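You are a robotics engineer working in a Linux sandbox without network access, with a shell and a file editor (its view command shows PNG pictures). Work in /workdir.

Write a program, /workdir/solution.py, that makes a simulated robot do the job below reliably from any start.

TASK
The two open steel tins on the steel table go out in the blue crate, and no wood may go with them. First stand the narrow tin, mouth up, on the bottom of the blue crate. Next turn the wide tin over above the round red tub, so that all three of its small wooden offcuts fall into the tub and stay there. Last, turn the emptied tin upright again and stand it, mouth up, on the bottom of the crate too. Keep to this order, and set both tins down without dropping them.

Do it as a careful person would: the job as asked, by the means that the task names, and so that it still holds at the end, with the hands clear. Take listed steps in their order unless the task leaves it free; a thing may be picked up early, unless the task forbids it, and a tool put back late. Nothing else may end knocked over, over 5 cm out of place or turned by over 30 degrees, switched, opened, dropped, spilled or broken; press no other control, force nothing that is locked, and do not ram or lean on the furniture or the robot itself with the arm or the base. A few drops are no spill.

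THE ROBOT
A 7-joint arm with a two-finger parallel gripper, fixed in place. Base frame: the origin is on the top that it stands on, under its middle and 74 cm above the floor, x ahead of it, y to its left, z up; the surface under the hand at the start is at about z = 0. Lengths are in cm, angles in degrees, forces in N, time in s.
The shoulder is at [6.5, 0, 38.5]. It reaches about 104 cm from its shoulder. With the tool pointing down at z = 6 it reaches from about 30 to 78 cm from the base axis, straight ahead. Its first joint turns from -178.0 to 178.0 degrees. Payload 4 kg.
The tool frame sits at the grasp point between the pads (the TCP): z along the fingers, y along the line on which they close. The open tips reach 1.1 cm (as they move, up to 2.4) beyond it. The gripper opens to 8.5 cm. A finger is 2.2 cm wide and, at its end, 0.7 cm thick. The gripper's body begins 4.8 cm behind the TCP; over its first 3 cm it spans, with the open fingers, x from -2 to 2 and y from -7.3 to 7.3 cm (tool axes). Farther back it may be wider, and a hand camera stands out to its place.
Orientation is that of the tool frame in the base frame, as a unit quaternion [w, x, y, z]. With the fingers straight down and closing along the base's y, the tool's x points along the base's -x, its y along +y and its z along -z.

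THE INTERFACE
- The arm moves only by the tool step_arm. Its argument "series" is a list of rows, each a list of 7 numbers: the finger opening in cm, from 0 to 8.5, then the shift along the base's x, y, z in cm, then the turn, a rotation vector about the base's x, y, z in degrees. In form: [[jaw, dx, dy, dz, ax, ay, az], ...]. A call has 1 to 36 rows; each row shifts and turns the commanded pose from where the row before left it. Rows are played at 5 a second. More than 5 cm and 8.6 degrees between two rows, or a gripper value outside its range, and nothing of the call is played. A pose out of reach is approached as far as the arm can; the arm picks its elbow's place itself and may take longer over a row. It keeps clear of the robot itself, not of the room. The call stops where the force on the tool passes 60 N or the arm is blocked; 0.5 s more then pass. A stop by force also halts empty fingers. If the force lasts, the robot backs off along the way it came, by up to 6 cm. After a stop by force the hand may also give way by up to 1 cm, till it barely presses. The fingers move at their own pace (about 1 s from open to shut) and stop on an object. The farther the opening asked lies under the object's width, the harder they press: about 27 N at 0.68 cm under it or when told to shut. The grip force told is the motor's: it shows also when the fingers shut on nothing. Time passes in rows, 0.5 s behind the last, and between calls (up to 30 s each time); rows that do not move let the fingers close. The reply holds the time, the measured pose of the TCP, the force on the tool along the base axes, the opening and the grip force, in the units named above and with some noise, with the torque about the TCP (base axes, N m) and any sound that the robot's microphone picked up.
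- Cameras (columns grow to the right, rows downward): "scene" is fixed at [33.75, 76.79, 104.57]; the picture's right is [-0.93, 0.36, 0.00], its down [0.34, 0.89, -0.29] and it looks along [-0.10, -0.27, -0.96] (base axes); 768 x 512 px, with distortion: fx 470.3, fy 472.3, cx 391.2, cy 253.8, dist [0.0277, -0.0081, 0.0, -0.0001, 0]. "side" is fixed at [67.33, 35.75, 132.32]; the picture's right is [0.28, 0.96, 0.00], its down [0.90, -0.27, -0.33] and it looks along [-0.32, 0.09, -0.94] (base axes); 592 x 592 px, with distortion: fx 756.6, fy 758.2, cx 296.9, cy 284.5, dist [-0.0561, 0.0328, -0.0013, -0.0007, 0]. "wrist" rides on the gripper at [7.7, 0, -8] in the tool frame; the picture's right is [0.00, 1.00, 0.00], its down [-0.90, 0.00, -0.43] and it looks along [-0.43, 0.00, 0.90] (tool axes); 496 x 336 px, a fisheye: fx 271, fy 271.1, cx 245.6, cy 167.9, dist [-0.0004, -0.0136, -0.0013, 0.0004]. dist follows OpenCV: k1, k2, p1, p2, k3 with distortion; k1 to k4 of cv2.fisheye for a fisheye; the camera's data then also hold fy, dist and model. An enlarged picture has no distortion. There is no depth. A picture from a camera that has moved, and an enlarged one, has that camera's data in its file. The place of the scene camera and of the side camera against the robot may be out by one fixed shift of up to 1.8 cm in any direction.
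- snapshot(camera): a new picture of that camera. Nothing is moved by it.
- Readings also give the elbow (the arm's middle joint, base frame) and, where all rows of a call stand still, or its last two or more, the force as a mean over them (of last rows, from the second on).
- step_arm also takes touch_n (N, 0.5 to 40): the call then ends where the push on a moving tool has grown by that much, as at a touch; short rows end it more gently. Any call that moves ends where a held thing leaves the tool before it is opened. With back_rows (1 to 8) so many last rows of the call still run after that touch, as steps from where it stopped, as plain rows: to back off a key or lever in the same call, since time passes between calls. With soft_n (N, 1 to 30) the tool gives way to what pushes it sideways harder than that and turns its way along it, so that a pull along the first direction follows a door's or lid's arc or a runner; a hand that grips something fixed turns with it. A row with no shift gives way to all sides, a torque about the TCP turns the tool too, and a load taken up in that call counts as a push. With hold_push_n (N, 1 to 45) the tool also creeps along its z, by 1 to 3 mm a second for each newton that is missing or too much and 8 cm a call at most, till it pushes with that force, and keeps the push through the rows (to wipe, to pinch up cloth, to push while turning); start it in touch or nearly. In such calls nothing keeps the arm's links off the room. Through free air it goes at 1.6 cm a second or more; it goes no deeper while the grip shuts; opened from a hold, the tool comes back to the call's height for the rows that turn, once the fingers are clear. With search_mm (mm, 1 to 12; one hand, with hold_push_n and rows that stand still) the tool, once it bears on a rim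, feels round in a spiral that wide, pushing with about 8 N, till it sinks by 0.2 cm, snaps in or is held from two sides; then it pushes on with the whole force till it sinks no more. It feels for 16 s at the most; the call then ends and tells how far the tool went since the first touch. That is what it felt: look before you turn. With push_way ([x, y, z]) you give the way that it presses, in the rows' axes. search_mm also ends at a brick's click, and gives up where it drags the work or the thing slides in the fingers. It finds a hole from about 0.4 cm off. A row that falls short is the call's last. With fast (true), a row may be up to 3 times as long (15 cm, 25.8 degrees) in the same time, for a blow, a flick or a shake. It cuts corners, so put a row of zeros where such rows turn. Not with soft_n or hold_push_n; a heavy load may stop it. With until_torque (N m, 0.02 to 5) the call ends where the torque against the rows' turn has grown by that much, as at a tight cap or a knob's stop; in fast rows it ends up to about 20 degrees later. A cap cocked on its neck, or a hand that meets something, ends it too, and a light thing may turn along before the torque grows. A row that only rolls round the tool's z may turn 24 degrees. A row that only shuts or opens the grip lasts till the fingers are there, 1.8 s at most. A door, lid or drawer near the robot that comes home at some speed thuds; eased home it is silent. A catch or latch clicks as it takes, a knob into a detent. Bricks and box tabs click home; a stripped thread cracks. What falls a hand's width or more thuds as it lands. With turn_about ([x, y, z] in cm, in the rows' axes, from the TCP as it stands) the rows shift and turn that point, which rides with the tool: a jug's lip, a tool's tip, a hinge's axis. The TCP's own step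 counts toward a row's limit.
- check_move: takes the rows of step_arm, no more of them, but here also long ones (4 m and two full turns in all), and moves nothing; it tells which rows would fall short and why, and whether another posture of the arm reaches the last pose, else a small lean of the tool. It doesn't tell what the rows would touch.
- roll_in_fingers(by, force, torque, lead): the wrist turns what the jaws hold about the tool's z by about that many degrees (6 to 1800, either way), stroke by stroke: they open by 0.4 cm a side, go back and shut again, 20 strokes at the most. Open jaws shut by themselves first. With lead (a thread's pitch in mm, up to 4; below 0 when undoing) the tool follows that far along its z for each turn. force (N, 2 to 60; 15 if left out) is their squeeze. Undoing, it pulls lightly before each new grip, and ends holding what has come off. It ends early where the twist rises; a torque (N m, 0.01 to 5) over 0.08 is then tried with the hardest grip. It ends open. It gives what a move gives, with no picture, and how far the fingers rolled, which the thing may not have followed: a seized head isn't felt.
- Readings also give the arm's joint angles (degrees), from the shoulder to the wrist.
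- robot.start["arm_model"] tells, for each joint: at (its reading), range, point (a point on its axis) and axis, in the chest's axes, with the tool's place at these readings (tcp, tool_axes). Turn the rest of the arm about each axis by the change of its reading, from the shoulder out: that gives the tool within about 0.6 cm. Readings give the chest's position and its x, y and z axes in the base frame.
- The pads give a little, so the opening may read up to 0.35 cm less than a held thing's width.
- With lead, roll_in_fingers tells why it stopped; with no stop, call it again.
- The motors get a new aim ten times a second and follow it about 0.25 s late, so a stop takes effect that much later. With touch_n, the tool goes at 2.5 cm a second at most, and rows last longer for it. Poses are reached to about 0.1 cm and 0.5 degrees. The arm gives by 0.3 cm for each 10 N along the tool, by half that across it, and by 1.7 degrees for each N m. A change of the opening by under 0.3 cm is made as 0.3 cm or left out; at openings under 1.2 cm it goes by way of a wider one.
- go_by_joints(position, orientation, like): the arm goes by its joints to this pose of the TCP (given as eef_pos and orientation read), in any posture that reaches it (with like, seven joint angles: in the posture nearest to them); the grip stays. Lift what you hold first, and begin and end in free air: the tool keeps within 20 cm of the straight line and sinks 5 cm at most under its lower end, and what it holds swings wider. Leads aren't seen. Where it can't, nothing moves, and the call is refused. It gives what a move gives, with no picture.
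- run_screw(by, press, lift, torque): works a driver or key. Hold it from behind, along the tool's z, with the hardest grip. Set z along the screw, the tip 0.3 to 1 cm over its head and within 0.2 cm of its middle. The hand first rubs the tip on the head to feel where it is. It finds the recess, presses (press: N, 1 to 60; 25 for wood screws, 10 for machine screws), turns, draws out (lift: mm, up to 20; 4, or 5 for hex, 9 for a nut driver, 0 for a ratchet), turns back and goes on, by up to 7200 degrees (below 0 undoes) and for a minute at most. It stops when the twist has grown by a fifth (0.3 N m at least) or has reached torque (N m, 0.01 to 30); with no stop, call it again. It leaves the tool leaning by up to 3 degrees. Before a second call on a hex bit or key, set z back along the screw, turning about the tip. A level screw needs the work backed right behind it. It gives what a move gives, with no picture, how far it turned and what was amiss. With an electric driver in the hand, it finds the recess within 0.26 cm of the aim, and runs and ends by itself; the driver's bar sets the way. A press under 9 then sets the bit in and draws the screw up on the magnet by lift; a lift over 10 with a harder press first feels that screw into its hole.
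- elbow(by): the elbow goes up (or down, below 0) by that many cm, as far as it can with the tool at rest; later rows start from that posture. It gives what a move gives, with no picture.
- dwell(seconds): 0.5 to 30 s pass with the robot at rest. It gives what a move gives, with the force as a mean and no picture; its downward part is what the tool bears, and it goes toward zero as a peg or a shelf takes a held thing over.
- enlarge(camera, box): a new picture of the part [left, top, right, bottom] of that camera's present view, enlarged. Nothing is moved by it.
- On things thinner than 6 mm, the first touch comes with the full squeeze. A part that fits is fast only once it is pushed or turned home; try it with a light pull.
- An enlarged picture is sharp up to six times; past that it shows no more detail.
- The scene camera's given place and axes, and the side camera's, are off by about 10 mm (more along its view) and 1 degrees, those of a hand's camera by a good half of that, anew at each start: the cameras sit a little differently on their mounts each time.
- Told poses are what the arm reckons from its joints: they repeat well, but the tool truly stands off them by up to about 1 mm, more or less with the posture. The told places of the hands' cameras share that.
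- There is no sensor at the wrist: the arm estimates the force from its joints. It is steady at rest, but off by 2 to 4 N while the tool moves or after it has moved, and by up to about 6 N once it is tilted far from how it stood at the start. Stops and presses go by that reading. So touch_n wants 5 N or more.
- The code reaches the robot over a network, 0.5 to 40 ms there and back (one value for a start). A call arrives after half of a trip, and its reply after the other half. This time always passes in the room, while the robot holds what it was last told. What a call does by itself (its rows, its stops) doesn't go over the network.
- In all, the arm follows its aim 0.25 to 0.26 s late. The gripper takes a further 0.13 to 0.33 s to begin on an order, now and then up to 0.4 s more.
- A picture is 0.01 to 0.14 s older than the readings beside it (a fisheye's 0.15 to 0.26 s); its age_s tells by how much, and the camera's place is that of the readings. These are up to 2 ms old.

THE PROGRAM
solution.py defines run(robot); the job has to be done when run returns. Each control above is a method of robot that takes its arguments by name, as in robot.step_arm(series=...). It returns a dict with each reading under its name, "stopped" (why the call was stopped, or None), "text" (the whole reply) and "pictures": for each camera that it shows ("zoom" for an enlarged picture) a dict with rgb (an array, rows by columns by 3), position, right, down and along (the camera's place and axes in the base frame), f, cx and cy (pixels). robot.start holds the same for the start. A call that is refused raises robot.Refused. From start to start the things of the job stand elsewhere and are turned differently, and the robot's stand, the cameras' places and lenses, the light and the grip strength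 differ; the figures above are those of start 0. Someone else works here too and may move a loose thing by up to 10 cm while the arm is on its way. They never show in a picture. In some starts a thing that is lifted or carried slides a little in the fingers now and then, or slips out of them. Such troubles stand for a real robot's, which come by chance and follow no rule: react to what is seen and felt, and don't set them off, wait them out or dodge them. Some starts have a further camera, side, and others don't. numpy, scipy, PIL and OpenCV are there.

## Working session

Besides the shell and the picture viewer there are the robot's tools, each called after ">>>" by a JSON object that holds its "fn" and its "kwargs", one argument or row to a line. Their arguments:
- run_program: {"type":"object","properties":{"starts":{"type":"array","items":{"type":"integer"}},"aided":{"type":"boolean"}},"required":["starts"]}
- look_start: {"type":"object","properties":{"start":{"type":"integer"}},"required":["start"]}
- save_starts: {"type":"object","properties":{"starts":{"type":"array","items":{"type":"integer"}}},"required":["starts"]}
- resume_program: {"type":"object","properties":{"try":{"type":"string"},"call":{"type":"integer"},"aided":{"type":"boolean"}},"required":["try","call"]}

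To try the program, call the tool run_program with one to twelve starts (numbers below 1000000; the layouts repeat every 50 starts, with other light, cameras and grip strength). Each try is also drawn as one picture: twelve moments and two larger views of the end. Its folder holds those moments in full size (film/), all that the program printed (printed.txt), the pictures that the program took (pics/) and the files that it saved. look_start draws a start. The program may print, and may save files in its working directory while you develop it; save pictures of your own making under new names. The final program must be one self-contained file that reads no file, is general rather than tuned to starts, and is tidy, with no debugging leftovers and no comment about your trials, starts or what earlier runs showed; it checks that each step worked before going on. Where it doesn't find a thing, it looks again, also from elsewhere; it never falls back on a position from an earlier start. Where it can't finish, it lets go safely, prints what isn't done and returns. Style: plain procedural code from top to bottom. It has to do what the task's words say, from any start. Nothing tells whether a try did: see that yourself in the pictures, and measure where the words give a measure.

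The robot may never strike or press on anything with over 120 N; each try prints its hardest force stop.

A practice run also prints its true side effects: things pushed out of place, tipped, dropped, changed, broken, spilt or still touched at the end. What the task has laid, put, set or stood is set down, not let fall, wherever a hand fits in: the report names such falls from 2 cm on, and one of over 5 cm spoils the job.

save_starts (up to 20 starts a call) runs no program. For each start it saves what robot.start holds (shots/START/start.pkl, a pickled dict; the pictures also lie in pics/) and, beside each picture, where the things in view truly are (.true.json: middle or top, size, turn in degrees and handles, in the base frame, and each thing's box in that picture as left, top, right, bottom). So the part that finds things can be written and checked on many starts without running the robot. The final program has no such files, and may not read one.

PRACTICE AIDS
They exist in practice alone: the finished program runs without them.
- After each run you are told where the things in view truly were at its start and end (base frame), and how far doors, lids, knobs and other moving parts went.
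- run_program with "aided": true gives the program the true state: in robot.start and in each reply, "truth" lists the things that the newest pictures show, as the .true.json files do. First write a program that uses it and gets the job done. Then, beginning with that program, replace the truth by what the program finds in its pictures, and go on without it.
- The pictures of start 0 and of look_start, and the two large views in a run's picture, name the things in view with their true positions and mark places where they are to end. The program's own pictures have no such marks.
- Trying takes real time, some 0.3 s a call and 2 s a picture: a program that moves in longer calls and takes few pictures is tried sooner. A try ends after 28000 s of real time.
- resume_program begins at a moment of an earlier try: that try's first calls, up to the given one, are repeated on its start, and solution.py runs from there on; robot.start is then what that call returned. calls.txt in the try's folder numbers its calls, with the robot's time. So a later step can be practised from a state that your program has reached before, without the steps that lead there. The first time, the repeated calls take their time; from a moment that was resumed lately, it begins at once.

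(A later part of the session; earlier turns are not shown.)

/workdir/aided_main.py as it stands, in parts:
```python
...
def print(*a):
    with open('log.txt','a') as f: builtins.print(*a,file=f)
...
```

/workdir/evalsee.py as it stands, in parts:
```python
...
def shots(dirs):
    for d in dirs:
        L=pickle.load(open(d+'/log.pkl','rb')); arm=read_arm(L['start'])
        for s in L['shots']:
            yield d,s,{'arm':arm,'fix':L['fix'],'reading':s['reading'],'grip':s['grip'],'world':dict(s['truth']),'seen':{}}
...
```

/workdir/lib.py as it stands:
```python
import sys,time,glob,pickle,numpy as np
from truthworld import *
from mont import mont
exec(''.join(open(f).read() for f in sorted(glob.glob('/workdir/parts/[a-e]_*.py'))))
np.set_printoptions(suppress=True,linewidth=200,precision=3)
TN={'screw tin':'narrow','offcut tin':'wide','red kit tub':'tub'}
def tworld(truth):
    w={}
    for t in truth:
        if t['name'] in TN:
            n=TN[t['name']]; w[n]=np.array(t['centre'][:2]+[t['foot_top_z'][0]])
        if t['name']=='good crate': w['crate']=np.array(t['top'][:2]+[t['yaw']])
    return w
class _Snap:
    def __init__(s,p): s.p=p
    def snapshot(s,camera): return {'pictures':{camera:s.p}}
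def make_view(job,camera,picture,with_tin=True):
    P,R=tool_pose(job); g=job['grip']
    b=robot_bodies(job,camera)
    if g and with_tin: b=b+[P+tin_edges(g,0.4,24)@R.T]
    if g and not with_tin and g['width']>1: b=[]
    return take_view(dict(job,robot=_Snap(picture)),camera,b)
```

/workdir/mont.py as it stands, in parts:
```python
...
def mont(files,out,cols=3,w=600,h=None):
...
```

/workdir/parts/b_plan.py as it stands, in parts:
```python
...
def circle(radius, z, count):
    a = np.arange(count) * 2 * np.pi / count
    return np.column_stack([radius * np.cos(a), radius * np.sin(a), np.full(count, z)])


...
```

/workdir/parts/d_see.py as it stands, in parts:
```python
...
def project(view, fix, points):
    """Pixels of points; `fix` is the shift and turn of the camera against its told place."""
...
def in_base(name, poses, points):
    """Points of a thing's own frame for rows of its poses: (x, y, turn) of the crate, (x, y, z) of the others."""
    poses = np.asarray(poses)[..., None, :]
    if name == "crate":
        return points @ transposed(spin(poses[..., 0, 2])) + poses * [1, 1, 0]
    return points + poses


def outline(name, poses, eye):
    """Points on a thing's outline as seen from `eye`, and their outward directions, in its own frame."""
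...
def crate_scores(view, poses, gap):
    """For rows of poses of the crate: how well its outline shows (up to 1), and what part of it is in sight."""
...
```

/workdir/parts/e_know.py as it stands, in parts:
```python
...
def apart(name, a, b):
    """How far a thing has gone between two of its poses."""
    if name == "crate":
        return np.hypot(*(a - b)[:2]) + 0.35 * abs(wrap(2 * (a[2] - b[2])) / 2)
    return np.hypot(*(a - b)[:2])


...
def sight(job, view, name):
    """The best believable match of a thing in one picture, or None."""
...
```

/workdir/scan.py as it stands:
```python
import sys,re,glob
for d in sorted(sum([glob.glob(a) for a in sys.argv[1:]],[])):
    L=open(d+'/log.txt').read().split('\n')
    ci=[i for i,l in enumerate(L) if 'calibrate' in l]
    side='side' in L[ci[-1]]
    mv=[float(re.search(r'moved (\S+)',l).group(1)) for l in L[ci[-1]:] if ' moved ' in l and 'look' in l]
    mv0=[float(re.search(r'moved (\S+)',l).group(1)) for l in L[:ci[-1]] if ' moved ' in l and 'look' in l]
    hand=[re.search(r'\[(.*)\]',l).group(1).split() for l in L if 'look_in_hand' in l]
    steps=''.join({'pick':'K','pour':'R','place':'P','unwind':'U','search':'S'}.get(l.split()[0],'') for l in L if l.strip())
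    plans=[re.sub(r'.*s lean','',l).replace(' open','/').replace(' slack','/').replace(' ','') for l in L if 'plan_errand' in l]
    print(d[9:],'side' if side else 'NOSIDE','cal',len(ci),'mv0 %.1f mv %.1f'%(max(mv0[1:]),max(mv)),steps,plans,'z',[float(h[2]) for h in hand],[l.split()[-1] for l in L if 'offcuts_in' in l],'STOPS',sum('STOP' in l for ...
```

>>> {"fn": "run_program", "kwargs": {
  "starts": [331,432,7533,634,81235,936,1037,220,321,1138,239,350]
}}

```text
start 331: the program ran to its end; ended at 190 s after 134 calls; force stops 0; side effects: none; picture: runs/016_start331/film.png
truly, at the start (base frame, cm): screw tin middle [70.0, -0.7, 4.5], turned -74.0 degrees; good crate top [83.4, 24.1, 1.2], turned -135.0 degrees; offcut tin middle [59.6, 38.0, 3.8], turned 142.0 degrees; red kit tub middle [29.5, 30.5, 2.5], turned 167.0 degrees; beech offcut middle [61.3, 39.3, 1.1], turned 142.0 degrees; beech offcut middle [59.6, 38.0, 1.1], turned 142.0 degrees; beech offcut middle [57.9, 36.7, 1.1], turned 142.0 degrees
truly, at the end (base frame, cm): screw tin middle [82.2, 15.6, 5.7], turned -157.0 degrees; good crate top [83.4, 24.1, 1.2], turned -135.0 degrees; offcut tin middle [92.1, 27.0, 5.0], turned 79.0 degrees; red kit tub middle [29.8, 30.1, 2.5], turned 168.0 degrees; beech offcut middle [33.2, 31.6, 2.4], turned -154.0 degrees; beech offcut middle [29.2, 27.2, 1.1], turned -16.0 degrees; beech offcut middle [28.7, 29.7, 1.1], turned -23.0 degrees; blue crate middle [83.4, 24.1, 8.5], turned -135.0 degrees
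truly, parts that move: lane A step key slides from 0 (shut) to 5 (open) mm: -0 at the start, -0 to -0 on the way, -0 at the end; lane B step key slides from 0 (shut) to 5 (open) mm: -0 at the start, -0 to -0 on the way, -0 at the end; main switch turns from 0 (shut) to 90 (open) degrees: 90 at the start, 90 to 90 on the way, 90 at the end; beam lift slides from 0 (shut) to 61 (open) mm: -0 at the start, -0 to -0 on the way, -0 at the end; walking beam slides from 0 (shut) to 67 (open) mm: 0 at the start, 0 to 0 on the way, 0 at the end
Done.

start 432: the program ran to its end; ended at 189 s after 123 calls; force stops 0; side effects: none; picture: runs/016_start432/film.png
truly, at the start (base frame, cm): screw tin middle [84.0, 39.6, 4.5], turned -11.0 degrees; good crate top [44.0, 42.0, 1.2], turned 0.0 degrees; offcut tin middle [80.7, 25.6, 3.8], turned -7.0 degrees; red kit tub middle [39.9, 3.1, 2.5], turned -87.0 degrees; beech offcut middle [79.9, 23.6, 1.1], turned -7.0 degrees; beech offcut middle [80.7, 25.6, 1.1], turned -7.0 degrees; beech offcut middle [81.5, 27.6, 1.1], turned -7.0 degrees
truly, at the end (base frame, cm): screw tin middle [32.2, 44.8, 5.7], turned 121.0 degrees; good crate top [44.0, 42.0, 1.2], turned 0.0 degrees; offcut tin middle [52.4, 39.0, 5.0], turned 26.0 degrees; red kit tub middle [40.0, 2.8, 2.5], turned -88.0 degrees; beech offcut middle [39.1, 1.1, 1.3], turned -7.0 degrees; beech offcut middle [42.5, 1.0, 2.9], turned -90.0 degrees; beech offcut middle [43.1, 1.2, 1.3], turned 65.0 degrees; blue crate middle [44.0, 42.0, 8.5], turned 0.0 degrees; short beech rail middle [16.1, 31.8, 0.9], turned 88.0 degrees
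truly, parts that move: lane A step key slides from 0 (shut) to 5 (open) mm: -0 at the start, -0 to -0 on the way, -0 at the end; main switch turns from 0 (shut) to 90 (open) degrees: 90 at the start, 90 to 90 on the way, 90 at the end; lane B step key slides from 0 (shut) to 5 (open) mm: -0 at the start, -0 to -0 on the way, -0 at the end; lane C step key slides from 0 (shut) to 5 (open) mm: -0 at the start, -0 to -0 on the way, -0 at the end; mode switch turns from 0 (shut) to 60 (open) degrees: 0 at the start, 0 to 0 on the way, 0 at the end; lane D step key slides from 0 (shut) to 5 (open) mm: -0 at the start, -0 to -0 on the way, -0 at the end; reset key slides from 0 (shut) to 5 (open) mm: -0 at the start, -0 to -0 on the way, -0 at the end; side conveyor step key slides from 0 (shut) to 5 (open) mm: -0 at the start, -0 to -0 on the way, -0 at the end
Done.

start 7533: the program ran to its end; ended at 190 s after 141 calls; force stops 0; side effects: none; picture: runs/016_start7533/film.png
truly, at the start (base frame, cm): screw tin middle [83.1, 43.2, 4.5], turned -135.0 degrees; good crate top [35.6, 39.2, 1.2], turned 179.0 degrees; offcut tin middle [83.4, 17.0, 3.8], turned 73.0 degrees; red kit tub middle [70.7, 2.3, 2.5], turned -170.0 degrees; beech offcut middle [85.3, 15.9, 1.1], turned 73.0 degrees; beech offcut middle [83.4, 17.0, 1.1], turned 73.0 degrees; beech offcut middle [81.5, 18.1, 1.1], turned 73.0 degrees; blue crate middle [35.6, 39.2, 8.5], turned 179.0 degrees
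truly, at the end (base frame, cm): screw tin middle [24.6, 41.5, 5.7], turned -15.0 degrees; good crate top [35.6, 39.2, 1.2], turned 179.0 degrees; offcut tin middle [38.5, 43.9, 5.0], turned 121.0 degrees; red kit tub middle [70.8, 1.7, 2.5], turned -170.0 degrees; beech offcut middle [67.9, 1.9, 2.4], turned -155.0 degrees; beech offcut middle [73.3, 2.2, 1.1], turned -5.0 degrees; beech offcut middle [69.3, 0.1, 1.1], turned 55.0 degrees; blue crate middle [35.6, 39.2, 8.5], turned 179.0 degrees; short beech rail middle [11.1, 31.8, 0.9], turned 88.0 degrees
truly, parts that move: lane A step key slides from 0 (shut) to 5 (open) mm: -0 at the start, -0 to -0 on the way, -0 at the end; lane B step key slides from 0 (shut) to 5 (open) mm: -0 at the start, -0 to -0 on the way, -0 at the end; main switch turns from 0 (shut) to 90 (open) degrees: 90 at the start, 90 to 90 on the way, 90 at the end; lane C step key slides from 0 (shut) to 5 (open) mm: -0 at the start, -0 to -0 on the way, -0 at the end; mode switch turns from 0 (shut) to 60 (open) degrees: 0 at the start, 0 to 0 on the way, 0 at the end; lane D step key slides from 0 (shut) to 5 (open) mm: -0 at the start, -0 to -0 on the way, -0 at the end; reset key slides from 0 (shut) to 5 (open) mm: -0 at the start, -0 to -0 on the way, -0 at the end; side conveyor step key slides from 0 (shut) to 5 (open) mm: -0 at the start, -0 to -0 on the way, -0 at the end
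Done.

start 634: the program ran to its end; ended at 188 s after 125 calls; force stops 0; side effects: none; picture: runs/016_start634/film.png
truly, at the start (base frame, cm): screw tin middle [72.2, 45.3, 4.5], turned 99.0 degrees; good crate top [36.7, 33.9, 1.2], turned -104.0 degrees; offcut tin middle [66.8, 19.5, 3.8], turned 155.0 degrees; red kit tub middle [35.0, -6.5, 2.5], turned -77.0 degrees; beech offcut middle [68.1, 21.2, 1.1], turned 155.0 degrees; beech offcut middle [66.8, 19.5, 1.1], turned 155.0 degrees; beech offcut middle [65.5, 17.8, 1.1], turned 155.0 degrees; blue crate middle [36.7, 33.9, 8.5], turned -104.0 degrees; short beech rail middle [11.1, 31.8, 0.9], turned 88.0 degrees
truly, at the end (base frame, cm): screw tin middle [29.8, 25.7, 5.7], turned -105.0 degrees; good crate top [36.7, 33.9, 1.2], turned -104.0 degrees; offcut tin middle [42.8, 41.4, 5.0], turned -96.0 degrees; red kit tub middle [35.0, -6.7, 2.5], turned -76.0 degrees; beech offcut middle [35.9, -4.1, 1.1], turned 137.0 degrees; beech offcut middle [33.8, -6.6, 1.1], turned -176.0 degrees; beech offcut middle [38.6, -6.9, 1.3], turned -94.0 degrees; blue crate middle [36.7, 33.9, 8.5], turned -104.0 degrees; short beech rail middle [11.1, 31.8, 0.9], turned 88.0 degrees
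truly, parts that move: lane A step key slides from 0 (shut) to 5 (open) mm: -0 at the start, -0 to -0 on the way, -0 at the end; main switch turns from 0 (shut) to 90 (open) degrees: 90 at the start, 90 to 90 on the way, 90 at the end; lane B step key slides from 0 (shut) to 5 (open) mm: -0 at the start, -0 to -0 on the way, -0 at the end; lane C step key slides from 0 (shut) to 5 (open) mm: -0 at the start, -0 to -0 on the way, -0 at the end; mode switch turns from 0 (shut) to 60 (open) degrees: 0 at the start, 0 to 0 on the way, 0 at the end; beam lift slides from 0 (shut) to 61 (open) mm: -0 at the start, -0 to -0 on the way, -0 at the end
Done.

start 81235: the program ran to its end; ended at 184 s after 134 calls; force stops 0; side effects: none; picture: runs/016_start81235/film.png
truly, at the start (base frame, cm): screw tin middle [77.2, 29.1, 4.5], turned 95.0 degrees; good crate top [44.3, 34.9, 1.2], turned 85.0 degrees; offcut tin middle [85.3, 16.6, 3.8], turned -25.0 degrees; red kit tub middle [51.7, 2.7, 2.5], turned 162.0 degrees; beech offcut middle [84.0, 14.9, 1.1], turned -25.0 degrees; beech offcut middle [85.3, 16.6, 1.1], turned -25.0 degrees; beech offcut middle [86.6, 18.3, 1.1], turned -25.0 degrees; blue crate middle [44.3, 34.9, 8.5], turned 85.0 degrees
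truly, at the end (base frame, cm): screw tin middle [48.4, 44.2, 5.7], turned 106.0 degrees; good crate top [44.3, 34.9, 1.2], turned 85.0 degrees; offcut tin middle [40.3, 35.2, 5.0], turned 48.0 degrees; red kit tub middle [51.6, 2.7, 2.5], turned 161.0 degrees; beech offcut middle [49.4, 0.2, 1.1], turned 137.0 degrees; beech offcut middle [52.8, 5.0, 1.1], turned 60.0 degrees; beech offcut middle [50.5, 1.5, 2.1], turned -121.0 degrees; blue crate middle [44.3, 34.9, 8.5], turned 85.0 degrees; short beech rail middle [16.1, 31.8, 0.9], turned 88.0 degrees
truly, parts that move: lane A step key slides from 0 (shut) to 5 (open) mm: -0 at the start, -0 to -0 on the way, -0 at the end; main switch turns from 0 (shut) to 90 (open) degrees: 90 at the start, 90 to 90 on the way, 90 at the end; lane B step key slides from 0 (shut) to 5 (open) mm: -0 at the start, -0 to -0 on the way, -0 at the end; lane C step key slides from 0 (shut) to 5 (open) mm: -0 at the start, -0 to -0 on the way, -0 at the end; mode switch turns from 0 (shut) to 60 (open) degrees: 0 at the start, 0 to 0 on the way, 0 at the end; lane D step key slides from 0 (shut) to 5 (open) mm: -0 at the start, -0 to -0 on the way, -0 at the end; beam lift slides from 0 (shut) to 61 (open) mm: -0 at the start, -0 to -0 on the way, -0 at the end
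Done.

start 936: the program ran to its end; ended at 177 s after 123 calls; force stops 0; side effects: none; picture: runs/016_start936/film.png
truly, at the start (base frame, cm): screw tin middle [80.8, 50.0, 4.5], turned -156.0 degrees; good crate top [39.1, 31.0, 1.2], turned 86.0 degrees; offcut tin middle [63.3, 16.9, 3.8], turned -118.0 degrees; red kit tub middle [82.0, 3.2, 2.5], turned 132.0 degrees; beech offcut middle [61.7, 18.3, 1.1], turned -118.0 degrees; beech offcut middle [63.3, 16.9, 1.1], turned -118.0 degrees; beech offcut middle [64.9, 15.5, 1.1], turned -118.0 degrees; blue crate middle [39.1, 31.0, 8.5], turned 86.0 degrees
truly, at the end (base frame, cm): screw tin middle [37.8, 42.5, 5.7], turned -96.0 degrees; good crate top [39.1, 31.0, 1.2], turned 86.0 degrees; offcut tin middle [43.7, 32.2, 5.0], turned -118.0 degrees; red kit tub middle [81.8, 2.5, 2.5], turned 133.0 degrees; beech offcut middle [82.7, 4.0, 1.1], turned -89.0 degrees; beech offcut middle [78.6, 2.1, 1.1], turned 98.0 degrees; beech offcut middle [81.5, 1.0, 1.1], turned -49.0 degrees; blue crate middle [39.1, 31.0, 8.5], turned 86.0 degrees; short beech rail middle [16.1, 31.8, 0.9], turned 88.0 degrees
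truly, parts that move: lane A step key slides from 0 (shut) to 5 (open) mm: -0 at the start, -0 to -0 on the way, -0 at the end; lane B step key slides from 0 (shut) to 5 (open) mm: -0 at the start, -0 to -0 on the way, -0 at the end; main switch turns from 0 (shut) to 90 (open) degrees: 90 at the start, 90 to 90 on the way, 90 at the end; lane C step key slides from 0 (shut) to 5 (open) mm: -0 at the start, -0 to -0 on the way, -0 at the end; mode switch turns from 0 (shut) to 60 (open) degrees: 0 at the start, 0 to 0 on the way, 0 at the end; lane D step key slides from 0 (shut) to 5 (open) mm: -0 at the start, -0 to -0 on the way, -0 at the end; walking beam slides from 0 (shut) to 67 (open) mm: 0 at the start, 0 to 0 on the way, 0 at the end
Done.

start 1037: the program ran to its end; ended at 168 s after 121 calls; force stops 0; side effects: none; picture: runs/016_start1037/film.png
truly, at the start (base frame, cm): screw tin middle [72.7, 51.2, 4.5], turned 80.0 degrees; good crate top [44.7, 32.4, 1.2], turned 93.0 degrees; offcut tin middle [83.9, 34.7, 3.8], turned 1.0 degrees; red kit tub middle [47.3, -2.9, 2.5], turned -16.0 degrees; beech offcut middle [83.5, 32.6, 1.1], turned 1.0 degrees; beech offcut middle [83.9, 34.7, 1.1], turned 1.0 degrees; beech offcut middle [84.3, 36.8, 1.1], turned 1.0 degrees; blue crate middle [44.7, 32.4, 8.5], turned 93.0 degrees
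truly, at the end (base frame, cm): screw tin middle [47.4, 43.9, 5.7], turned 104.0 degrees; good crate top [44.7, 32.4, 1.2], turned 93.0 degrees; offcut tin middle [47.3, 32.4, 5.0], turned 57.0 degrees; red kit tub middle [47.3, -3.0, 2.5], turned -16.0 degrees; beech offcut middle [44.3, -4.8, 1.3], turned 121.0 degrees; beech offcut middle [46.2, -4.6, 2.4], turned 168.0 degrees; beech offcut middle [48.5, -4.8, 1.1], turned 114.0 degrees; blue crate middle [44.7, 32.4, 8.5], turned 93.0 degrees; short beech rail middle [16.1, 31.8, 0.9], turned 88.0 degrees
truly, parts that move: lane A step key slides from 0 (shut) to 5 (open) mm: -0 at the start, -0 to -0 on the way, -0 at the end; main switch turns from 0 (shut) to 90 (open) degrees: 90 at the start, 90 to 90 on the way, 90 at the end; lane B step key slides from 0 (shut) to 5 (open) mm: -0 at the start, -0 to -0 on the way, -0 at the end; beam lift slides from 0 (shut) to 61 (open) mm: -0 at the start, -0 to -0 on the way, -0 at the end; lane C step key slides from 0 (shut) to 5 (open) mm: -0 at the start, -0 to -0 on the way, -0 at the end; mode switch turns from 0 (shut) to 60 (open) degrees: 0 at the start, 0 to 0 on the way, 0 at the end; lane D step key slides from 0 (shut) to 5 (open) mm: -0 at the start, -0 to -0 on the way, -0 at the end
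Done.

start 220: the program ran to its end; ended at 174 s after 131 calls; force stops 0; side effects: none; picture: runs/016_start220/film.png
truly, at the start (base frame, cm): screw tin middle [72.0, 44.0, 4.5], turned -176.0 degrees; good crate top [44.2, 32.8, 1.2], turned 65.0 degrees; offcut tin middle [83.4, 26.6, 3.8], turned -102.0 degrees; red kit tub middle [61.8, -2.0, 2.5], turned -125.0 degrees; beech offcut middle [81.4, 27.5, 1.1], turned -102.0 degrees; beech offcut middle [83.4, 26.6, 1.1], turned -102.0 degrees; beech offcut middle [85.4, 25.7, 1.1], turned -102.0 degrees; blue crate middle [44.2, 32.8, 8.5], turned 65.0 degrees
truly, at the end (base frame, cm): screw tin middle [43.3, 45.8, 5.7], turned -161.0 degrees; good crate top [44.2, 32.8, 1.2], turned 65.0 degrees; offcut tin middle [47.0, 25.1, 5.0], turned -102.0 degrees; red kit tub middle [61.7, -2.1, 2.5], turned -125.0 degrees; beech offcut middle [60.0, -5.5, 2.4], turned -141.0 degrees; beech offcut middle [59.4, -1.6, 1.3], turned 157.0 degrees; beech offcut middle [61.4, -4.4, 1.3], turned 148.0 degrees; blue crate middle [44.2, 32.8, 8.5], turned 65.0 degrees; short beech rail middle [16.1, 31.8, 0.9], turned 88.0 degrees; short beech rail middle [7.9, 30.9, 0.9], turned 90.0 degrees
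truly, parts that move: lane A step key slides from 0 (shut) to 5 (open) mm: -0 at the start, -0 to -0 on the way, -0 at the end; main switch turns from 0 (shut) to 90 (open) degrees: 90 at the start, 90 to 90 on the way, 90 at the end; lane B step key slides from 0 (shut) to 5 (open) mm: -0 at the start, -0 to -0 on the way, -0 at the end; lane C step key slides from 0 (shut) to 5 (open) mm: -0 at the start, -0 to -0 on the way, -0 at the end; mode switch turns from 0 (shut) to 60 (open) degrees: 0 at the start, 0 to 0 on the way, 0 at the end; beam lift slides from 0 (shut) to 61 (open) mm: -0 at the start, -0 to -0 on the way, -0 at the end; lane D step key slides from 0 (shut) to 5 (open) mm: -0 at the start, -0 to -0 on the way, -0 at the end; reset key slides from 0 (shut) to 5 (open) mm: -0 at the start, -0 to -0 on the way, -0 at the end
Done.

start 321: the program ran to its end; ended at 181 s after 124 calls; force stops 0; side effects: none; picture: runs/016_start321/film.png
truly, at the start (base frame, cm): screw tin middle [69.9, 54.6, 4.5], turned -86.0 degrees; good crate top [32.5, 26.1, 1.2], turned -97.0 degrees; offcut tin middle [76.1, 38.3, 3.8], turned -157.0 degrees; red kit tub middle [66.2, -0.4, 2.5], turned 10.0 degrees; beech offcut middle [75.7, 40.4, 1.1], turned -157.0 degrees; beech offcut middle [76.1, 38.3, 1.1], turned -157.0 degrees; beech offcut middle [76.5, 36.2, 1.1], turned -157.0 degrees; blue crate middle [32.5, 26.1, 8.5], turned -97.0 degrees
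truly, at the end (base frame, cm): screw tin middle [30.7, 37.7, 5.7], turned -39.0 degrees; good crate top [32.5, 26.1, 1.2], turned -97.0 degrees; offcut tin middle [35.1, 25.6, 5.0], turned -110.0 degrees; red kit tub middle [65.8, -0.9, 2.5], turned 11.0 degrees; beech offcut middle [65.1, 0.8, 1.3], turned -40.0 degrees; beech offcut middle [63.7, -0.7, 2.3], turned -130.0 degrees; beech offcut middle [68.5, -2.9, 1.1], turned -130.0 degrees; blue crate middle [32.5, 26.1, 8.5], turned -97.0 degrees; short beech rail middle [11.1, 31.8, 0.9], turned 88.0 degrees
truly, parts that move: lane A step key slides from 0 (shut) to 5 (open) mm: -0 at the start, -0 to -0 on the way, -0 at the end; lane B step key slides from 0 (shut) to 5 (open) mm: -0 at the start, -0 to -0 on the way, -0 at the end; main switch turns from 0 (shut) to 90 (open) degrees: 90 at the start, 90 to 90 on the way, 90 at the end; mode switch turns from 0 (shut) to 60 (open) degrees: 0 at the start, 0 to 0 on the way, 0 at the end; lane C step key slides from 0 (shut) to 5 (open) mm: -0 at the start, -0 to -0 on the way, -0 at the end; walking beam slides from 0 (shut) to 67 (open) mm: 0 at the start, 0 to 0 on the way, 0 at the end
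Done.

start 1138: the program ran to its end; ended at 178 s after 127 calls; force stops 0; side effects: none; picture: runs/016_start1138/film.png
truly, at the start (base frame, cm): screw tin middle [78.0, -4.1, 4.5], turned 124.0 degrees; good crate top [46.7, 12.7, 1.2], turned -45.0 degrees; offcut tin middle [63.5, -23.5, 3.8], turned 64.0 degrees; red kit tub middle [30.8, -39.0, 2.5], turned -56.0 degrees; beech offcut middle [65.2, -24.8, 1.1], turned 64.0 degrees; beech offcut middle [63.5, -23.5, 1.1], turned 64.0 degrees; beech offcut middle [61.8, -22.1, 1.1], turned 64.0 degrees
truly, at the end (base frame, cm): screw tin middle [54.7, 8.4, 5.7], turned 136.0 degrees; good crate top [46.7, 12.7, 1.2], turned -45.0 degrees; offcut tin middle [37.3, 15.3, 5.0], turned -162.0 degrees; red kit tub middle [30.8, -39.1, 2.5], turned -56.0 degrees; beech offcut middle [33.6, -39.5, 1.1], turned -98.0 degrees; beech offcut middle [29.1, -40.4, 1.3], turned -45.0 degrees; beech offcut middle [28.5, -41.8, 1.3], turned -42.0 degrees; blue crate middle [46.7, 12.7, 8.5], turned -45.0 degrees
truly, parts that move: lane A step key slides from 0 (shut) to 5 (open) mm: -0 at the start, -0 to -0 on the way, -0 at the end; main switch turns from 0 (shut) to 90 (open) degrees: 90 at the start, 90 to 90 on the way, 90 at the end; lane B step key slides from 0 (shut) to 5 (open) mm: -0 at the start, -0 to -0 on the way, -0 at the end; mode switch turns from 0 (shut) to 60 (open) degrees: 0 at the start, 0 to 0 on the way, 0 at the end; lane C step key slides from 0 (shut) to 5 (open) mm: -0 at the start, -0 to -0 on the way, -0 at the end; lane D step key slides from 0 (shut) to 5 (open) mm: -0 at the start, -0 to -0 on the way, -0 at the end; walking beam slides from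 0 (shut) to 67 (open) mm: 0 at the start, 0 to 0 on the way, 0 at the end
Done.

start 239: the program ran to its end; ended at 231 s after 157 calls; force stops 0; side effects: none; picture: runs/016_start239/film.png
truly, at the start (base frame, cm): screw tin middle [35.2, 32.8, 4.5], turned -59.0 degrees; good crate top [35.2, 80.2, 1.2], turned -5.0 degrees; offcut tin middle [39.0, 49.4, 3.8], turned 63.0 degrees; red kit tub middle [2.8, 54.0, 2.5], turned 111.0 degrees; beech offcut middle [40.7, 48.0, 1.1], turned 63.0 degrees; beech offcut middle [39.0, 49.4, 1.1], turned 63.0 degrees; beech offcut middle [37.4, 50.8, 1.1], turned 63.0 degrees
truly, at the end (base frame, cm): screw tin middle [26.6, 82.3, 5.7], turned 157.0 degrees; good crate top [35.2, 80.2, 1.2], turned -5.0 degrees; offcut tin middle [44.3, 84.4, 5.0], turned 59.0 degrees; red kit tub middle [3.0, 53.9, 2.5], turned 111.0 degrees; beech offcut middle [0.6, 53.0, 1.1], turned -151.0 degrees; beech offcut middle [4.3, 54.4, 1.1], turned -25.0 degrees; beech offcut middle [5.1, 51.8, 2.4], turned 53.0 degrees; blue crate middle [35.2, 80.2, 8.5], turned -5.0 degrees
truly, parts that move: lane A step key slides from 0 (shut) to 5 (open) mm: -0 at the start, -0 to -0 on the way, -0 at the end; main switch turns from 0 (shut) to 90 (open) degrees: 90 at the start, 90 to 90 on the way, 90 at the end; lane B step key slides from 0 (shut) to 5 (open) mm: -0 at the start, -0 to -0 on the way, -0 at the end; lane C step key slides from 0 (shut) to 5 (open) mm: -0 at the start, -0 to -0 on the way, -0 at the end; mode switch turns from 0 (shut) to 60 (open) degrees: 0 at the start, 0 to 0 on the way, 0 at the end; lane D step key slides from 0 (shut) to 5 (open) mm: -0 at the start, -0 to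 -0 on the way, -0 at the end; reset key slides from 0 (shut) to 5 (open) mm: -0 at the start, -0 to -0 on the way, -0 at the end; side conveyor step key slides from 0 (shut) to 5 (open) mm: -0 at the start, -0 to -0 on the way, -0 at the end
Done.

start 350: the program ran to its end; ended at 233 s after 155 calls; force stops 0; side effects: none; picture: runs/016_start350/film.png
truly, at the start (base frame, cm): screw tin middle [49.9, 43.4, 4.5], turned 12.0 degrees; good crate top [34.8, 75.0, 1.2], turned -116.0 degrees; offcut tin middle [26.7, 39.6, 3.8], turned 148.0 degrees; red kit tub middle [1.6, 62.1, 2.5], turned -158.0 degrees; beech offcut middle [28.2, 41.1, 1.1], turned 148.0 degrees; beech offcut middle [26.7, 39.6, 1.1], turned 148.0 degrees; beech offcut middle [25.2, 38.1, 1.1], turned 148.0 degrees; lane A step key middle [34.0, 19.5, 9.5], slid to -0.0 (shut 0.0, open 0.5); main switch middle [43.5, 17.0, 10.0], turned to 90.0 degrees (shut 0.0, open 90.0); lane B step key middle [34.0, 12.5, 9.5], slid to -0.0 (shut 0.0, open 0.5); lane C step key middle [34.0, 5.5, 9.5], slid to -0.0 (shut 0.0, open 0.5); mode switch middle [42.8, 2.5, 9.9], turned to 0.0 degrees (shut 0.0, open 60.0); lane D step key middle [34.0, -1.5, 9.5], slid to -0.0 (shut 0.0, open 0.5); reset key middle [41.4, -5.2, 9.5], slid to -0.0 (shut 0.0, open 0.5); side conveyor step key middle [34.0, -8.5, 9.5], slid to -0.0 (shut 0.0, open 0.5)
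truly, at the end (base frame, cm): screw tin middle [34.7, 67.5, 5.7], turned 47.0 degrees; good crate top [34.8, 75.0, 1.2], turned -116.0 degrees; offcut tin middle [40.1, 83.6, 5.0], turned 111.0 degrees; red kit tub middle [1.8, 61.9, 2.5], turned -157.0 degrees; beech offcut middle [-0.7, 61.5, 1.1], turned 65.0 degrees; beech offcut middle [4.2, 62.0, 1.1], turned 20.0 degrees; beech offcut middle [0.1, 64.7, 1.3], turned 18.0 degrees; blue crate middle [34.8, 75.0, 8.5], turned -116.0 degrees
truly, parts that move: lane A step key slides from 0 (shut) to 5 (open) mm: -0 at the start, -0 to -0 on the way, -0 at the end; main switch turns from 0 (shut) to 90 (open) degrees: 90 at the start, 90 to 90 on the way, 90 at the end; lane B step key slides from 0 (shut) to 5 (open) mm: -0 at the start, -0 to -0 on the way, -0 at the end; lane C step key slides from 0 (shut) to 5 (open) mm: -0 at the start, -0 to -0 on the way, -0 at the end; mode switch turns from 0 (shut) to 60 (open) degrees: 0 at the start, 0 to 0 on the way, 0 at the end; lane D step key slides from 0 (shut) to 5 (open) mm: -0 at the start, -0 to -0 on the way, -0 at the end; reset key slides from 0 (shut) to 5 (open) mm: -0 at the start, -0 to -0 on the way, -0 at the end; side conveyor step key slides from 0 (shut) to 5 (open) mm: -0 at the start, -0 to -0 on the way, -0 at the end
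Done.
```

```bash
cd /workdir && python3 scan.py 'runs/016_*'; for s in 239 350; do echo == $s; grep -v '^ *>' runs/016_start$s/log.txt | cut -c1-170 | sed -n '1,/pick narrow/p'; done; grep -c side runs/016_*/calls.txt | tr '\n' ' '; ls runs/016_start*/pics | grep -c 000_side
```

```text
start1037 NOSIDE cal 1 mv0 3.3 mv 0.4 SKPKRP ['35/8.5/3.0', '40/3.3/2.1'] z [2.16, 2.18, -0.59, -0.58, -0.54, -0.44] ['3'] STOPS 2
start1138 NOSIDE cal 1 mv0 2.7 mv 1.8 SKPKRPP ['15/8.5/3.0', '40/3.3/2.1'] z [2.33, 2.35, 0.02, -0.03, -0.1, 0.14, 0.14] ['3'] STOPS 2
start220 NOSIDE cal 1 mv0 3.6 mv 1.5 SKPPKRP ['35/2.4/2.3', '40/3.3/2.1'] z [0.68, 0.37, 0.34, -0.11, -0.14, -0.14, 0.18] ['3'] STOPS 2
start239 NOSIDE cal 1 mv0 2.0 mv 1.5 SKPKRKRPP ['35/8.5/2.3', '40/3.3/2.1', '46/3.3/2.1'] z [2.44, 2.53, -0.26, -0.4, -0.45, -0.49, -0.41, -0.43] ['3'] STOPS 3
start321 NOSIDE cal 1 mv0 4.0 mv 0.5 SUKPKRP ['35/8.5/3.0', '40/3.3/2.1'] z [2.08, 2.19, -0.27, -0.37, -0.34, -0.34] ['3'] STOPS 2
start331 NOSIDE cal 1 mv0 3.3 mv 0.8 SKPKRP ['25/8.5/2.2', '40/3.3/2.1'] z [2.4, 2.43, -0.3, -0.31, -0.34, 0.05] ['3'] STOPS 2
start350 NOSIDE cal 1 mv0 4.0 mv 0.6 SKPKRKRP ['15/8.5/3.0', '34/3.3/0.7', '40/3.3/1.5'] z [2.32, 2.23, -0.14, -0.12, -0.41, -0.46, -0.06] ['3'] STOPS 3
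start432 NOSIDE cal 1 mv0 2.6 mv 0.8 SKPKRP ['35/8.5/2.7', '40/3.3/2.1'] z [2.34, 2.47, -0.22, -0.28, -0.25, -0.1] ['3'] STOPS 2
start634 NOSIDE cal 1 mv0 4.8 mv 0.4 SKPKRP ['25/8.5/3.0', '40/3.3/2.1'] z [2.21, 2.36, -0.24, -0.48, -0.41, -0.44] ['3'] STOPS 2
start7533 NOSIDE cal 1 mv0 1.6 mv 2.0 SKPPKKRPP ['45/8.5/3.0', '40/3.3/2.1', '40/3.3/2.1'] z [2.31, 2.3, 2.26, -0.18, -0.29, -0.32, 0.34, -0.09] ['3'] STOPS 2
start81235 NOSIDE cal 1 mv0 2.2 mv 1.8 SKPKRRPP ['15/8.5/2.1', '40/3.3/1.8'] z [2.03, 2.24, -0.22, -0.37, -0.37, -0.48, -0.38, -0.39] ['3'] STOPS 2
start936 NOSIDE cal 1 mv0 3.1 mv 1.1 SUKPKRP ['45/8.5/3.0', '40/3.3/2.1'] z [2.25, 2.25, 0.06, -0.1, -0.06, -0.12] ['3'] STOPS 2
== 239
 survey
  look 3.9s moved inf | cr sc 1.00/0.9 [35.9, 79.6, -3.8] | tu wr 0.80/1.0 [2.9, 54.3, 0.0] | na sc 0.81/1.0 [37.0, 32.7, 0.0] | wi sc 0.79/1.0 [40.6, 49.4, 0.0]
  note_panel 0.0s [ 36.24  19.62 -88.33]
  search
  look 0.4s moved 1.3 | cr wr 0.99/0.8 [34.9, 79.6, -4.6] | na sc 0.82/1.0 [37.0, 32.7, 0.0] | wi sc 0.79/1.0 [40.6, 49.4, 0.0]
  look 0.5s moved 1.4 | cr sc 1.00/0.9 [36.0, 79.9, -3.8] | tu wr 0.85/1.0 [2.9, 54.2, 0.0] | na sc 0.82/1.0 [37.0, 32.7, 0.0] | wi sc 0.78/1.0 [40.6, 49.4, 0.0]
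  look 0.5s moved 0.3 | cr sc 1.00/0.9 [36.0, 79.9, -3.8] | tu wr 0.76/1.0 [3.2, 54.1, 0.0] | na sc 0.81/1.0 [37.0, 32.7, 0.0] | wi sc 0.78/1.0 [40.6, 49.4, 0.0]
  look 0.5s moved 2.0 | cr sc 1.00/0.9 [36.0, 79.9, -3.8] | tu sc 0.78/1.0 [4.9, 53.1, 0.0] | na wr 0.79/1.0 [35.2, 32.2, 0.0] | wi wr 0.86/1.0 [39.0, 49.2, 0.0]
  look 0.5s moved 1.5 | cr sc 1.00/0.9 [36.0, 79.9, -3.8] | tu sc 0.79/1.0 [4.9, 53.1, 0.0] | na wr 0.83/1.0 [35.3, 32.6, 0.0] | wi sc 0.81/1.0 [40.5, 49.3, 0.0]
  calibrate 0.2s True n20 {'scene': [1.3, -0.5, -0.1, 0.7, -0.2, 0.9], 'wrist': [-0.2, 0.1, 0.5, 0.7, -0.1, 0.1]}
  note_panel 0.3s [ 34.04  19.62 -89.25]
 find narrow
  look 0.5s moved 0.2 | cr sc 1.00/0.9 [34.7, 80.0, -4.7] | tu sc 0.78/1.0 [2.7, 53.9, 0.0] | na wr 0.83/1.0 [35.1, 32.9, 0.0] | wi sc 0.83/1.0 [38.9, 49.5, 0.0]
 pick narrow
== 350
 survey
  look 4.1s moved inf | cr sc 0.83/0.8 [36.4, 77.5, 64.5] | tu sc 0.73/1.0 [4.0, 64.9, 0.0] | na wr 0.61/0.9 [49.3, 43.4, 0.0] | wi wr 0.68/1.0 [26.1, 39.6, 0.0]
  note_panel 0.0s [ 33.34  19.8  -89.88]
  search
  look 0.5s moved 3.6 | cr wr 0.97/0.6 [35.1, 75.4, 64.4] | tu sc 0.72/1.0 [4.0, 64.9, 0.0] | na sc 0.72/1.0 [50.8, 46.7, 0.0]
  look 0.5s moved 3.9 | cr sc 0.83/0.8 [36.4, 77.5, 64.5] | tu wr 0.85/1.0 [1.1, 62.2, 0.0] | na sc 0.75/1.0 [50.8, 46.7, 0.0]
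  look 0.5s moved 4.0 | cr sc 0.83/0.8 [36.4, 77.5, 64.5] | tu wr 0.87/1.0 [1.6, 62.8, 0.0] | na sc 0.76/1.0 [50.8, 46.7, 0.0] | wi sc 0.48/1.0 [28.2, 43.0, 0.0]
  look 0.5s moved 2.9 | cr sc 0.84/0.8 [36.4, 77.5, 64.5] | tu wr 0.66/1.0 [2.2, 62.4, 0.0] | na wr 0.69/1.0 [50.1, 44.1, 0.0] | wi wr 0.80/1.0 [27.0, 40.2, 0.0]
  look 0.5s moved 3.0 | cr sc 0.83/0.8 [36.4, 77.5, 64.5] | tu sc 0.73/1.0 [4.0, 64.9, 0.0] | na wr 0.79/1.0 [50.4, 43.9, 0.0] | wi wr 0.59/0.5 [27.2, 40.1, 0.0]
  calibrate 0.2s True n16 {'scene': [0.6, -2.3, -2.1, 0.6, 0.1, 0.1], 'wrist': [-0.1, 0.8, -0.1, 0.2, 0.0, 0.0]}
  note_panel 0.2s [ 33.93  19.52 -89.74]
 find narrow
  look 0.5s moved 0.2 | cr sc 1.00/0.8 [34.6, 74.8, 64.1] | tu sc 0.81/1.0 [1.7, 62.1, 0.0] | na wr 0.82/1.0 [49.9, 43.4, 0.0] | wi sc 0.66/1.0 [26.7, 39.6, 0.0]
 pick narrow
runs/016_start1037/calls.txt:0 runs/016_start1138/calls.txt:0 runs/016_start220/calls.txt:0 runs/016_start239/calls.txt:0 runs/016_start321/calls.txt:0 runs/016_start331/calls.txt:0 runs/016_start350/calls.txt:0 runs/016_start432/calls.txt:0 runs/016_start634/calls.txt:0 runs/016_start7533/calls.txt:0 runs/016_start81235/calls.txt:0 runs/016_start936/calls.txt:0 24
```

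```bash
cd /workdir && for s in 239 350; do echo == $s; cut -c1-170 runs/016_start$s/log.txt | sed -n '/pick wide/,/^ place/p' | grep -v '>.*\(n3\|n1\|n5\|n4\) ' | cut -c1-150 | head -32; done;  grep -h 'look.*moved \(1\|2\)' runs/016_start{1138,220,7533,81235}/log.txt | tail -12 | cut -c1-170
```

```text
== 239
 pick wide
  >61 elbow t92 n0 [26.6 82.2 30.1] [ 64  70 -29  19   6  65  38] F [1 1 4] o 8.52  
  plan_errand 0.9s lean 40 open 3.3 slack 2.1
  >62 step_ t97 n13 [34.9 52.2 30. ] [ 86  27  26 111  -1   6 -17] F [0 4 3] o 3.36  
  look 0.4s moved 0.7 | cr sc 1.00/0.9 [35.0, 80.4, -4.5] | tu sc 0.79/1.0 [2.7, 53.9, 0.0] | na wr 0.75/1.0 [26.3, 82.7, 1.2] | wi wr 0.58/0.4 [39.0,
  >66 step_ t100 n6 [35. 52. 14.] [ 81  48  19 116  -4 -19 -20] F [0 3 4] o 3.36  
  look 0.4s moved 0.7 | cr sc 1.00/0.9 [35.0, 80.4, -4.5] | tu sc 0.79/1.0 [2.7, 53.9, 0.0] | na sc 0.76/1.0 [26.3, 82.7, 1.2] | wi wr 0.80/0.8 [38.9,
  >71 step_ t106 n15 [34.9 52.   7.5] [ 78  57  17 115  -5 -27 -21] F [-3  3  2] o 3.36  
  look_in_hand 0.1s [ 0.47 -4.75 -0.26] wood True
 pour
  >76 step_ t112 n8 [35.  52.1 30. ] [ 86  27  27 110  -4   6 -14] F [0 1 1] o 0.68  
  set_down
   >77 step_ t117 n20 [35.  52.  20.2] [ 81  39  20 115  -5 -10 -16] F [1 3 2] o 0.68  
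   >78 step_ t122 n20 [35.  52.1 10.4] [ 79  52  18 115  -4 -24 -20] F [0 3 2] o 0.68  
   >79 step_ t127 n32 [35.  52.1  7.6] [ 80  57  18 114  -5 -26 -20] F [0 4 4] o 0.68 STOP stopped in row 23: the force on the tool changed by as much
   >81 step_ t130 n6 [35.  52.1 12.8] [ 80  49  18 116  -5 -21 -19] F [0 4 2] o 3.28  
 find wide
  >82 step_ t132 n6 [35.1 52.  30.1] [ 86  27  26 110  -3   7 -15] F [1 2 3] o 3.28  
  look 0.5s moved 0.6 | cr sc 1.00/0.9 [35.0, 80.4, -4.5] | tu sc 0.79/1.0 [2.7, 53.9, 0.0] | na wr 0.75/1.0 [26.3, 82.7, 1.2] | wi wr 0.65/0.5 [38.9,
 pick wide
  >86 elbow t136 n0 [35.  52.1 30. ] [ 74  26   9 110  50  10 -66] F [0 3 2] o 3.28  
  plan_errand 2.9s lean 46 open 3.3 slack 2.1
  >87 step_ t141 n6 [34.  50.1 29.9] [ 66  24  16 120  66 -21 -54] F [1 1 3] o 3.28  
  look 0.5s moved 0.6 | cr sc 1.00/0.9 [35.0, 80.4, -4.5] | tu wr 0.60/0.8 [3.0, 53.7, 0.0] | na wr 0.73/1.0 [26.3, 82.9, 1.2] | wi sc 0.87/0.7 [38.9,
  >91 step_ t144 n6 [34.1 50.2 14.2] [ 72  50  26 124  36 -48 -29] F [1 2 4] o 3.28  
  look 0.4s moved 0.7 | cr sc 1.00/0.9 [35.0, 80.4, -4.5] | tu sc 0.78/1.0 [3.0, 53.7, 0.0] | na sc 0.75/1.0 [26.3, 82.9, 1.2] | wi wr 0.79/0.7 [38.8,
  >96 step_ t150 n15 [34.  50.1  7.6] [ 72  61  25 122  30 -54 -26] F [1 2 3] o 3.28  
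  look_in_hand 0.1s [ 0.43 -4.61 -0.4 ] wood True
 pour
  >101 step_ t158 n15 [-1.4 48.8 17.1] [ 87  42  13 129  66 -49 -16] F [2 1 1] o 0.68  
  look 0.3s moved 0.8 | cr sc 1.00/0.9 [35.0, 80.4, -4.5] | tu sc 0.75/0.6 [3.0, 53.7, 0.0] | na sc 0.75/1.0 [26.3, 82.9, 1.2]
  look_in_hand 0.1s [ 0.49 -4.67 -0.45] wood True
== 350
 pick wide
  >60 elbow t80 n0 [34.6 67.5 30. ] [ 74  57  14  36  -4  75 -32] F [0 0 1] o 8.53  
  plan_errand 3.1s lean 34 open 3.3 slack 0.7
  >61 step_ t89 n18 [23.6 35.8 30. ] [  1  30 -52 113 -15  44  94] F [0 0 2] o 3.27  
  look 0.5s moved 0.2 | cr sc 1.00/0.8 [34.6, 74.8, 64.1] | tu sc 0.82/1.0 [1.7, 62.1, 0.0] | na wr 0.75/1.0 [34.8, 67.6, 1.2] | wi wr 0.84/0.6 [26.9,
  >65 step_ t92 n6 [23.6 36.  13.7] [  9  52 -42 120  -6  18  99] F [ 0 -1  3] o 3.27  
  look 0.5s moved 0.2 | cr sc 1.00/0.8 [34.6, 74.8, 64.1] | tu sc 0.82/1.0 [1.7, 62.1, 0.0] | na sc 0.71/1.0 [34.8, 67.6, 1.2] | wi wr 0.84/0.8 [26.9,
  >70 step_ t98 n15 [23.7 36.   7.2] [ 11  62 -38 120  -2  10 101] F [-1  1  1] o 3.27  
  look_in_hand 0.1s [ 0.36 -4.78 -0.14] wood True
 pour
  >75 step_ t107 n20 [29.2 35.4 30. ] [ 24  54 -53  70  16  98 131] F [-1  1  0] o 0.68  
  set_down
   >76 step_ t112 n20 [29.2 35.3 20. ] [ 24  62 -50  76  21  86 132] F [0 0 1] o 0.68  
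   >77 step_ t116 n20 [29.2 35.3 10.1] [ 25  71 -46  76  26  78 133] F [ 0 -1  2] o 0.68  
   >78 step_ t121 n30 [29.2 35.4  7.6] [ 25  73 -45  76  27  75 134] F [ 0 -1  2] o 0.68 STOP stopped in row 20: the force on the tool changed by as m
   >80 step_ t124 n6 [29.2 35.3 12.7] [ 25  69 -47  76  24  80 133] F [-1  0  2] o 3.27  
 find wide
  >81 step_ t126 n6 [29.2 35.3 30. ] [ 24  55 -53  70  16  98 131] F [ 0 -1  2] o 3.27  
  look 0.5s moved 0.3 | cr sc 1.00/0.8 [34.6, 74.8, 64.1] | tu sc 0.81/1.0 [1.7, 62.1, 0.0] | na sc 0.71/1.0 [34.8, 67.6, 1.2] | wi wr 0.70/0.5 [26.9,
 pick wide
  >85 elbow t130 n0 [29.2 35.3 30. ] [ 47  44   0  71 -13  97 159] F [-1  0  2] o 3.27  
  plan_errand 3.0s lean 40 open 3.3 slack 1.5
  >86 step_ t135 n6 [27.6 34.5 30. ] [ 41  40   3  82 -26  91 149] F [-1 -1  3] o 3.27  
  look 0.5s moved 0.2 | cr sc 1.00/0.8 [34.6, 74.8, 64.1] | tu sc 0.81/1.0 [1.7, 62.1, 0.0] | na wr 0.75/1.0 [34.8, 67.7, 1.2] | wi sc 0.68/1.0 [26.9,
  >90 step_ t138 n6 [27.6 34.4 13.9] [ 40  55   1  87 -26  73 156] F [-1  1  2] o 3.27  
  look 0.4s moved 0.3 | cr sc 1.00/0.8 [34.6, 74.8, 64.1] | tu wr 0.63/0.7 [1.8, 61.8, 0.0] | na sc 0.71/1.0 [34.8, 67.7, 1.2] | wi wr 0.85/0.7 [27.0,
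  >95 step_ t143 n15 [27.7 34.5  7.5] [ 41  63   2  86 -28  68 160] F [0 1 2] o 3.27  
  look_in_hand 0.1s [ 0.43 -4.47 -0.12] wood True
 pour
  >100 step_ t152 n16 [-1.  55.9 17.1] [ 71  46 -10 103 -64  34 127] F [ 0 -1  0] o 0.68  
  look 0.3s moved 0.2 | cr sc 1.00/0.8 [34.6, 74.8, 64.1] | tu sc 0.77/0.6 [1.8, 61.8, 0.0] | na sc 0.71/1.0 [34.8, 67.7, 1.2]
  look_in_hand 0.1s [ 0.48 -4.72 -0.41] wood True
  look 0.4s moved 1.5 | cr wr 0.99/0.6 [35.2, 38.2, -0.8] | tu sc 0.84/1.0 [70.6, 1.9, 0.0] | na wr 0.78/1.0 [24.4, 41.5, 1.2]
   look 0.5s moved 1.2 | cr wr 0.99/0.6 [35.3, 39.4, -0.8] | tu sc 0.84/1.0 [70.6, 1.9, 0.0] | na wr 0.78/0.8 [24.4, 41.5, 1.2] | wi wr 0.66/0.6 [38.6, 44.2, 1.2]
  look 0.4s moved 1.9 | cr sc 0.80/1.0 [33.9, 38.3, -0.4] | tu wr 0.89/1.0 [70.9, 1.7, 0.0] | na sc 0.79/1.0 [23.4, 41.2, 1.2] | wi sc 0.51/1.0 [37.7, 43.7, 1.2]
 look 0.5s moved 2.0 | cr wr 1.00/0.7 [35.8, 38.3, -0.6] | tu sc 0.83/1.0 [70.9, 1.7, 0.0] | na wr 0.79/1.0 [24.4, 41.6, 1.2] | wi wr 0.60/1.0 [38.5, 43.9, 1.2]
  look 0.5s moved 1.6 | cr wr 1.00/0.6 [44.0, 34.8, 84.9] | tu sc 0.87/1.0 [51.4, 4.1, 0.0] | na wr 0.63/1.0 [76.7, 29.1, 0.0] | wi sc 0.83/1.0 [85.6, 17.5, 0.0]
  look 0.4s moved 1.7 | cr sc 0.79/1.0 [43.8, 36.2, 84.0] | tu wr 0.82/1.0 [51.7, 3.0, 0.0] | na sc 0.85/1.0 [77.6, 30.4, 0.0] | wi sc 0.83/1.0 [85.6, 17.5, 0.0]
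  look 0.5s moved 1.2 | cr sc 0.91/1.0 [44.9, 36.0, 83.9] | tu wr 0.76/1.0 [51.7, 2.8, 0.0] | na sc 0.87/1.0 [77.6, 30.4, 0.0] | wi sc 0.80/1.0 [85.6, 17.5, 0.0]
  look 0.5s moved 2.2 | cr wr 0.85/0.4 [44.1, 34.2, 84.6] | tu sc 0.86/1.0 [51.5, 4.1, 0.0] | na wr 0.84/1.0 [77.0, 29.2, 0.0] | wi wr 0.74/1.0 [85.1, 16.8, 0.0]
  look 0.6s moved 1.8 | cr wr 0.86/0.5 [44.5, 35.9, 84.4] | tu sc 0.87/1.0 [51.5, 4.1, 0.0] | na wr 0.82/1.0 [77.1, 29.3, 0.0] | wi wr 0.64/1.0 [85.0, 17.0, 0.0]
  look 0.4s moved 1.5 | cr sc 0.92/0.5 [44.4, 36.0, 85.1] | tu sc 0.87/1.0 [51.6, 2.8, 0.0] | na sc 0.82/1.0 [48.3, 44.1, 1.2] | wi wr 0.75/0.6 [85.3, 16.6, 0.0]
  look 0.3s moved 1.8 | cr sc 0.76/1.0 [43.3, 34.7, 85.2] | tu sc 0.71/0.5 [51.6, 2.8, 0.0] | na sc 0.82/1.0 [48.3, 44.1, 1.2]
  look 0.4s moved 1.2 | cr sc 0.99/0.8 [44.4, 34.8, 84.8] | tu sc 0.87/1.0 [51.6, 2.8, 0.0] | na wr 0.80/0.7 [48.3, 44.1, 1.2]
```

```bash
cd /workdir && cat > cratet.py <<'E'
from evalsee import *
import pickle,os,glob
TR={'331':[83.4,24.1,-135],'432':[44,42,0],'7533':[35.6,39.2,179],'634':[36.7,33.9,-104],'81235':[44.3,34.9,85],'936':[39.1,31,86],'1037':[44.7,32.4,93],'220':[44.2,32.8,65],'321':[32.5,26.1,-97],'1138':[46.7,12.7,-45],'239':[35.2,80.2,-5],'350':[34.8,75,-116]}
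ims=[]; E={'scene':[],'wrist':[]}
for k,t in TR.items():
    t=np.array(t,float); n=0
    for d,s,job in shots(['runs/016_start'+k]):
        if not s['with_tin']: continue
        v=make_view(job,s['camera'],s['picture'])
        job['world']={'crate':t+[.2,.2,0.3]}
        S=sight(job,v,'crate')
        if not S: continue
        e=apart('crate',S['pose'],t); E[s['camera']].append(e)
        if e>1.2 and n<1 and len(ims)<6:
            n+=1
            print(k,s['camera'],S['score'],S['seen'],S['pose']-t,crate_scores(v,t[None],.6)[1:])
            im=cv2.resize(s['picture']['rgb'][...,::-1],None,fx=3,fy=3,interpolation=cv2.INTER_CUBIC)
            pts=project(v,v['fix'],in_base('crate',t,outline('crate',t,v['position'])[0]))
            for p in pts: cv2.circle(im,tuple((p*3+1).astype(int)),3,(0,0,255),-1)
            for p in S['pixels']: cv2.circle(im,tuple((p*3+1).astype(int)),3,(0,255,0),-1)
            lo=np.maximum(pts.min(0)*3-90,0).astype(int); hi=(pts.max(0)*3+90).astype(int)
            ims.append(im[lo[1]:hi[1],lo[0]:hi[0]])
for c in E: print(c,len(E[c]),np.percentile(E[c],[50,75,90,97,100]))
if ims: mont(ims,'/tmp/w.png',3,600,500)
E
OMP_NUM_THREADS=1 python3 cratet.py
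```

```text
7533 scene 0.8082489371299744 1.0 [-1.713 -0.92   0.522] (array([0.818]), array([1.]))
220 scene 0.726192971934443 0.8214285714285714 [-5.469  2.212  0.506] (array([1.]), array([0.929]))
1138 wrist 0.7529120445251465 0.5 [-2.009  2.493  0.086] (array([0.711]), array([0.357]))
239 scene 0.9122260063886642 0.5714285714285714 [-1.426  0.303  0.512] (array([0.999]), array([0.518]))
scene 286 [0.568 0.801 1.471 2.133 6.076]
wrist 142 [0.498 0.733 0.951 1.29  3.297]
```

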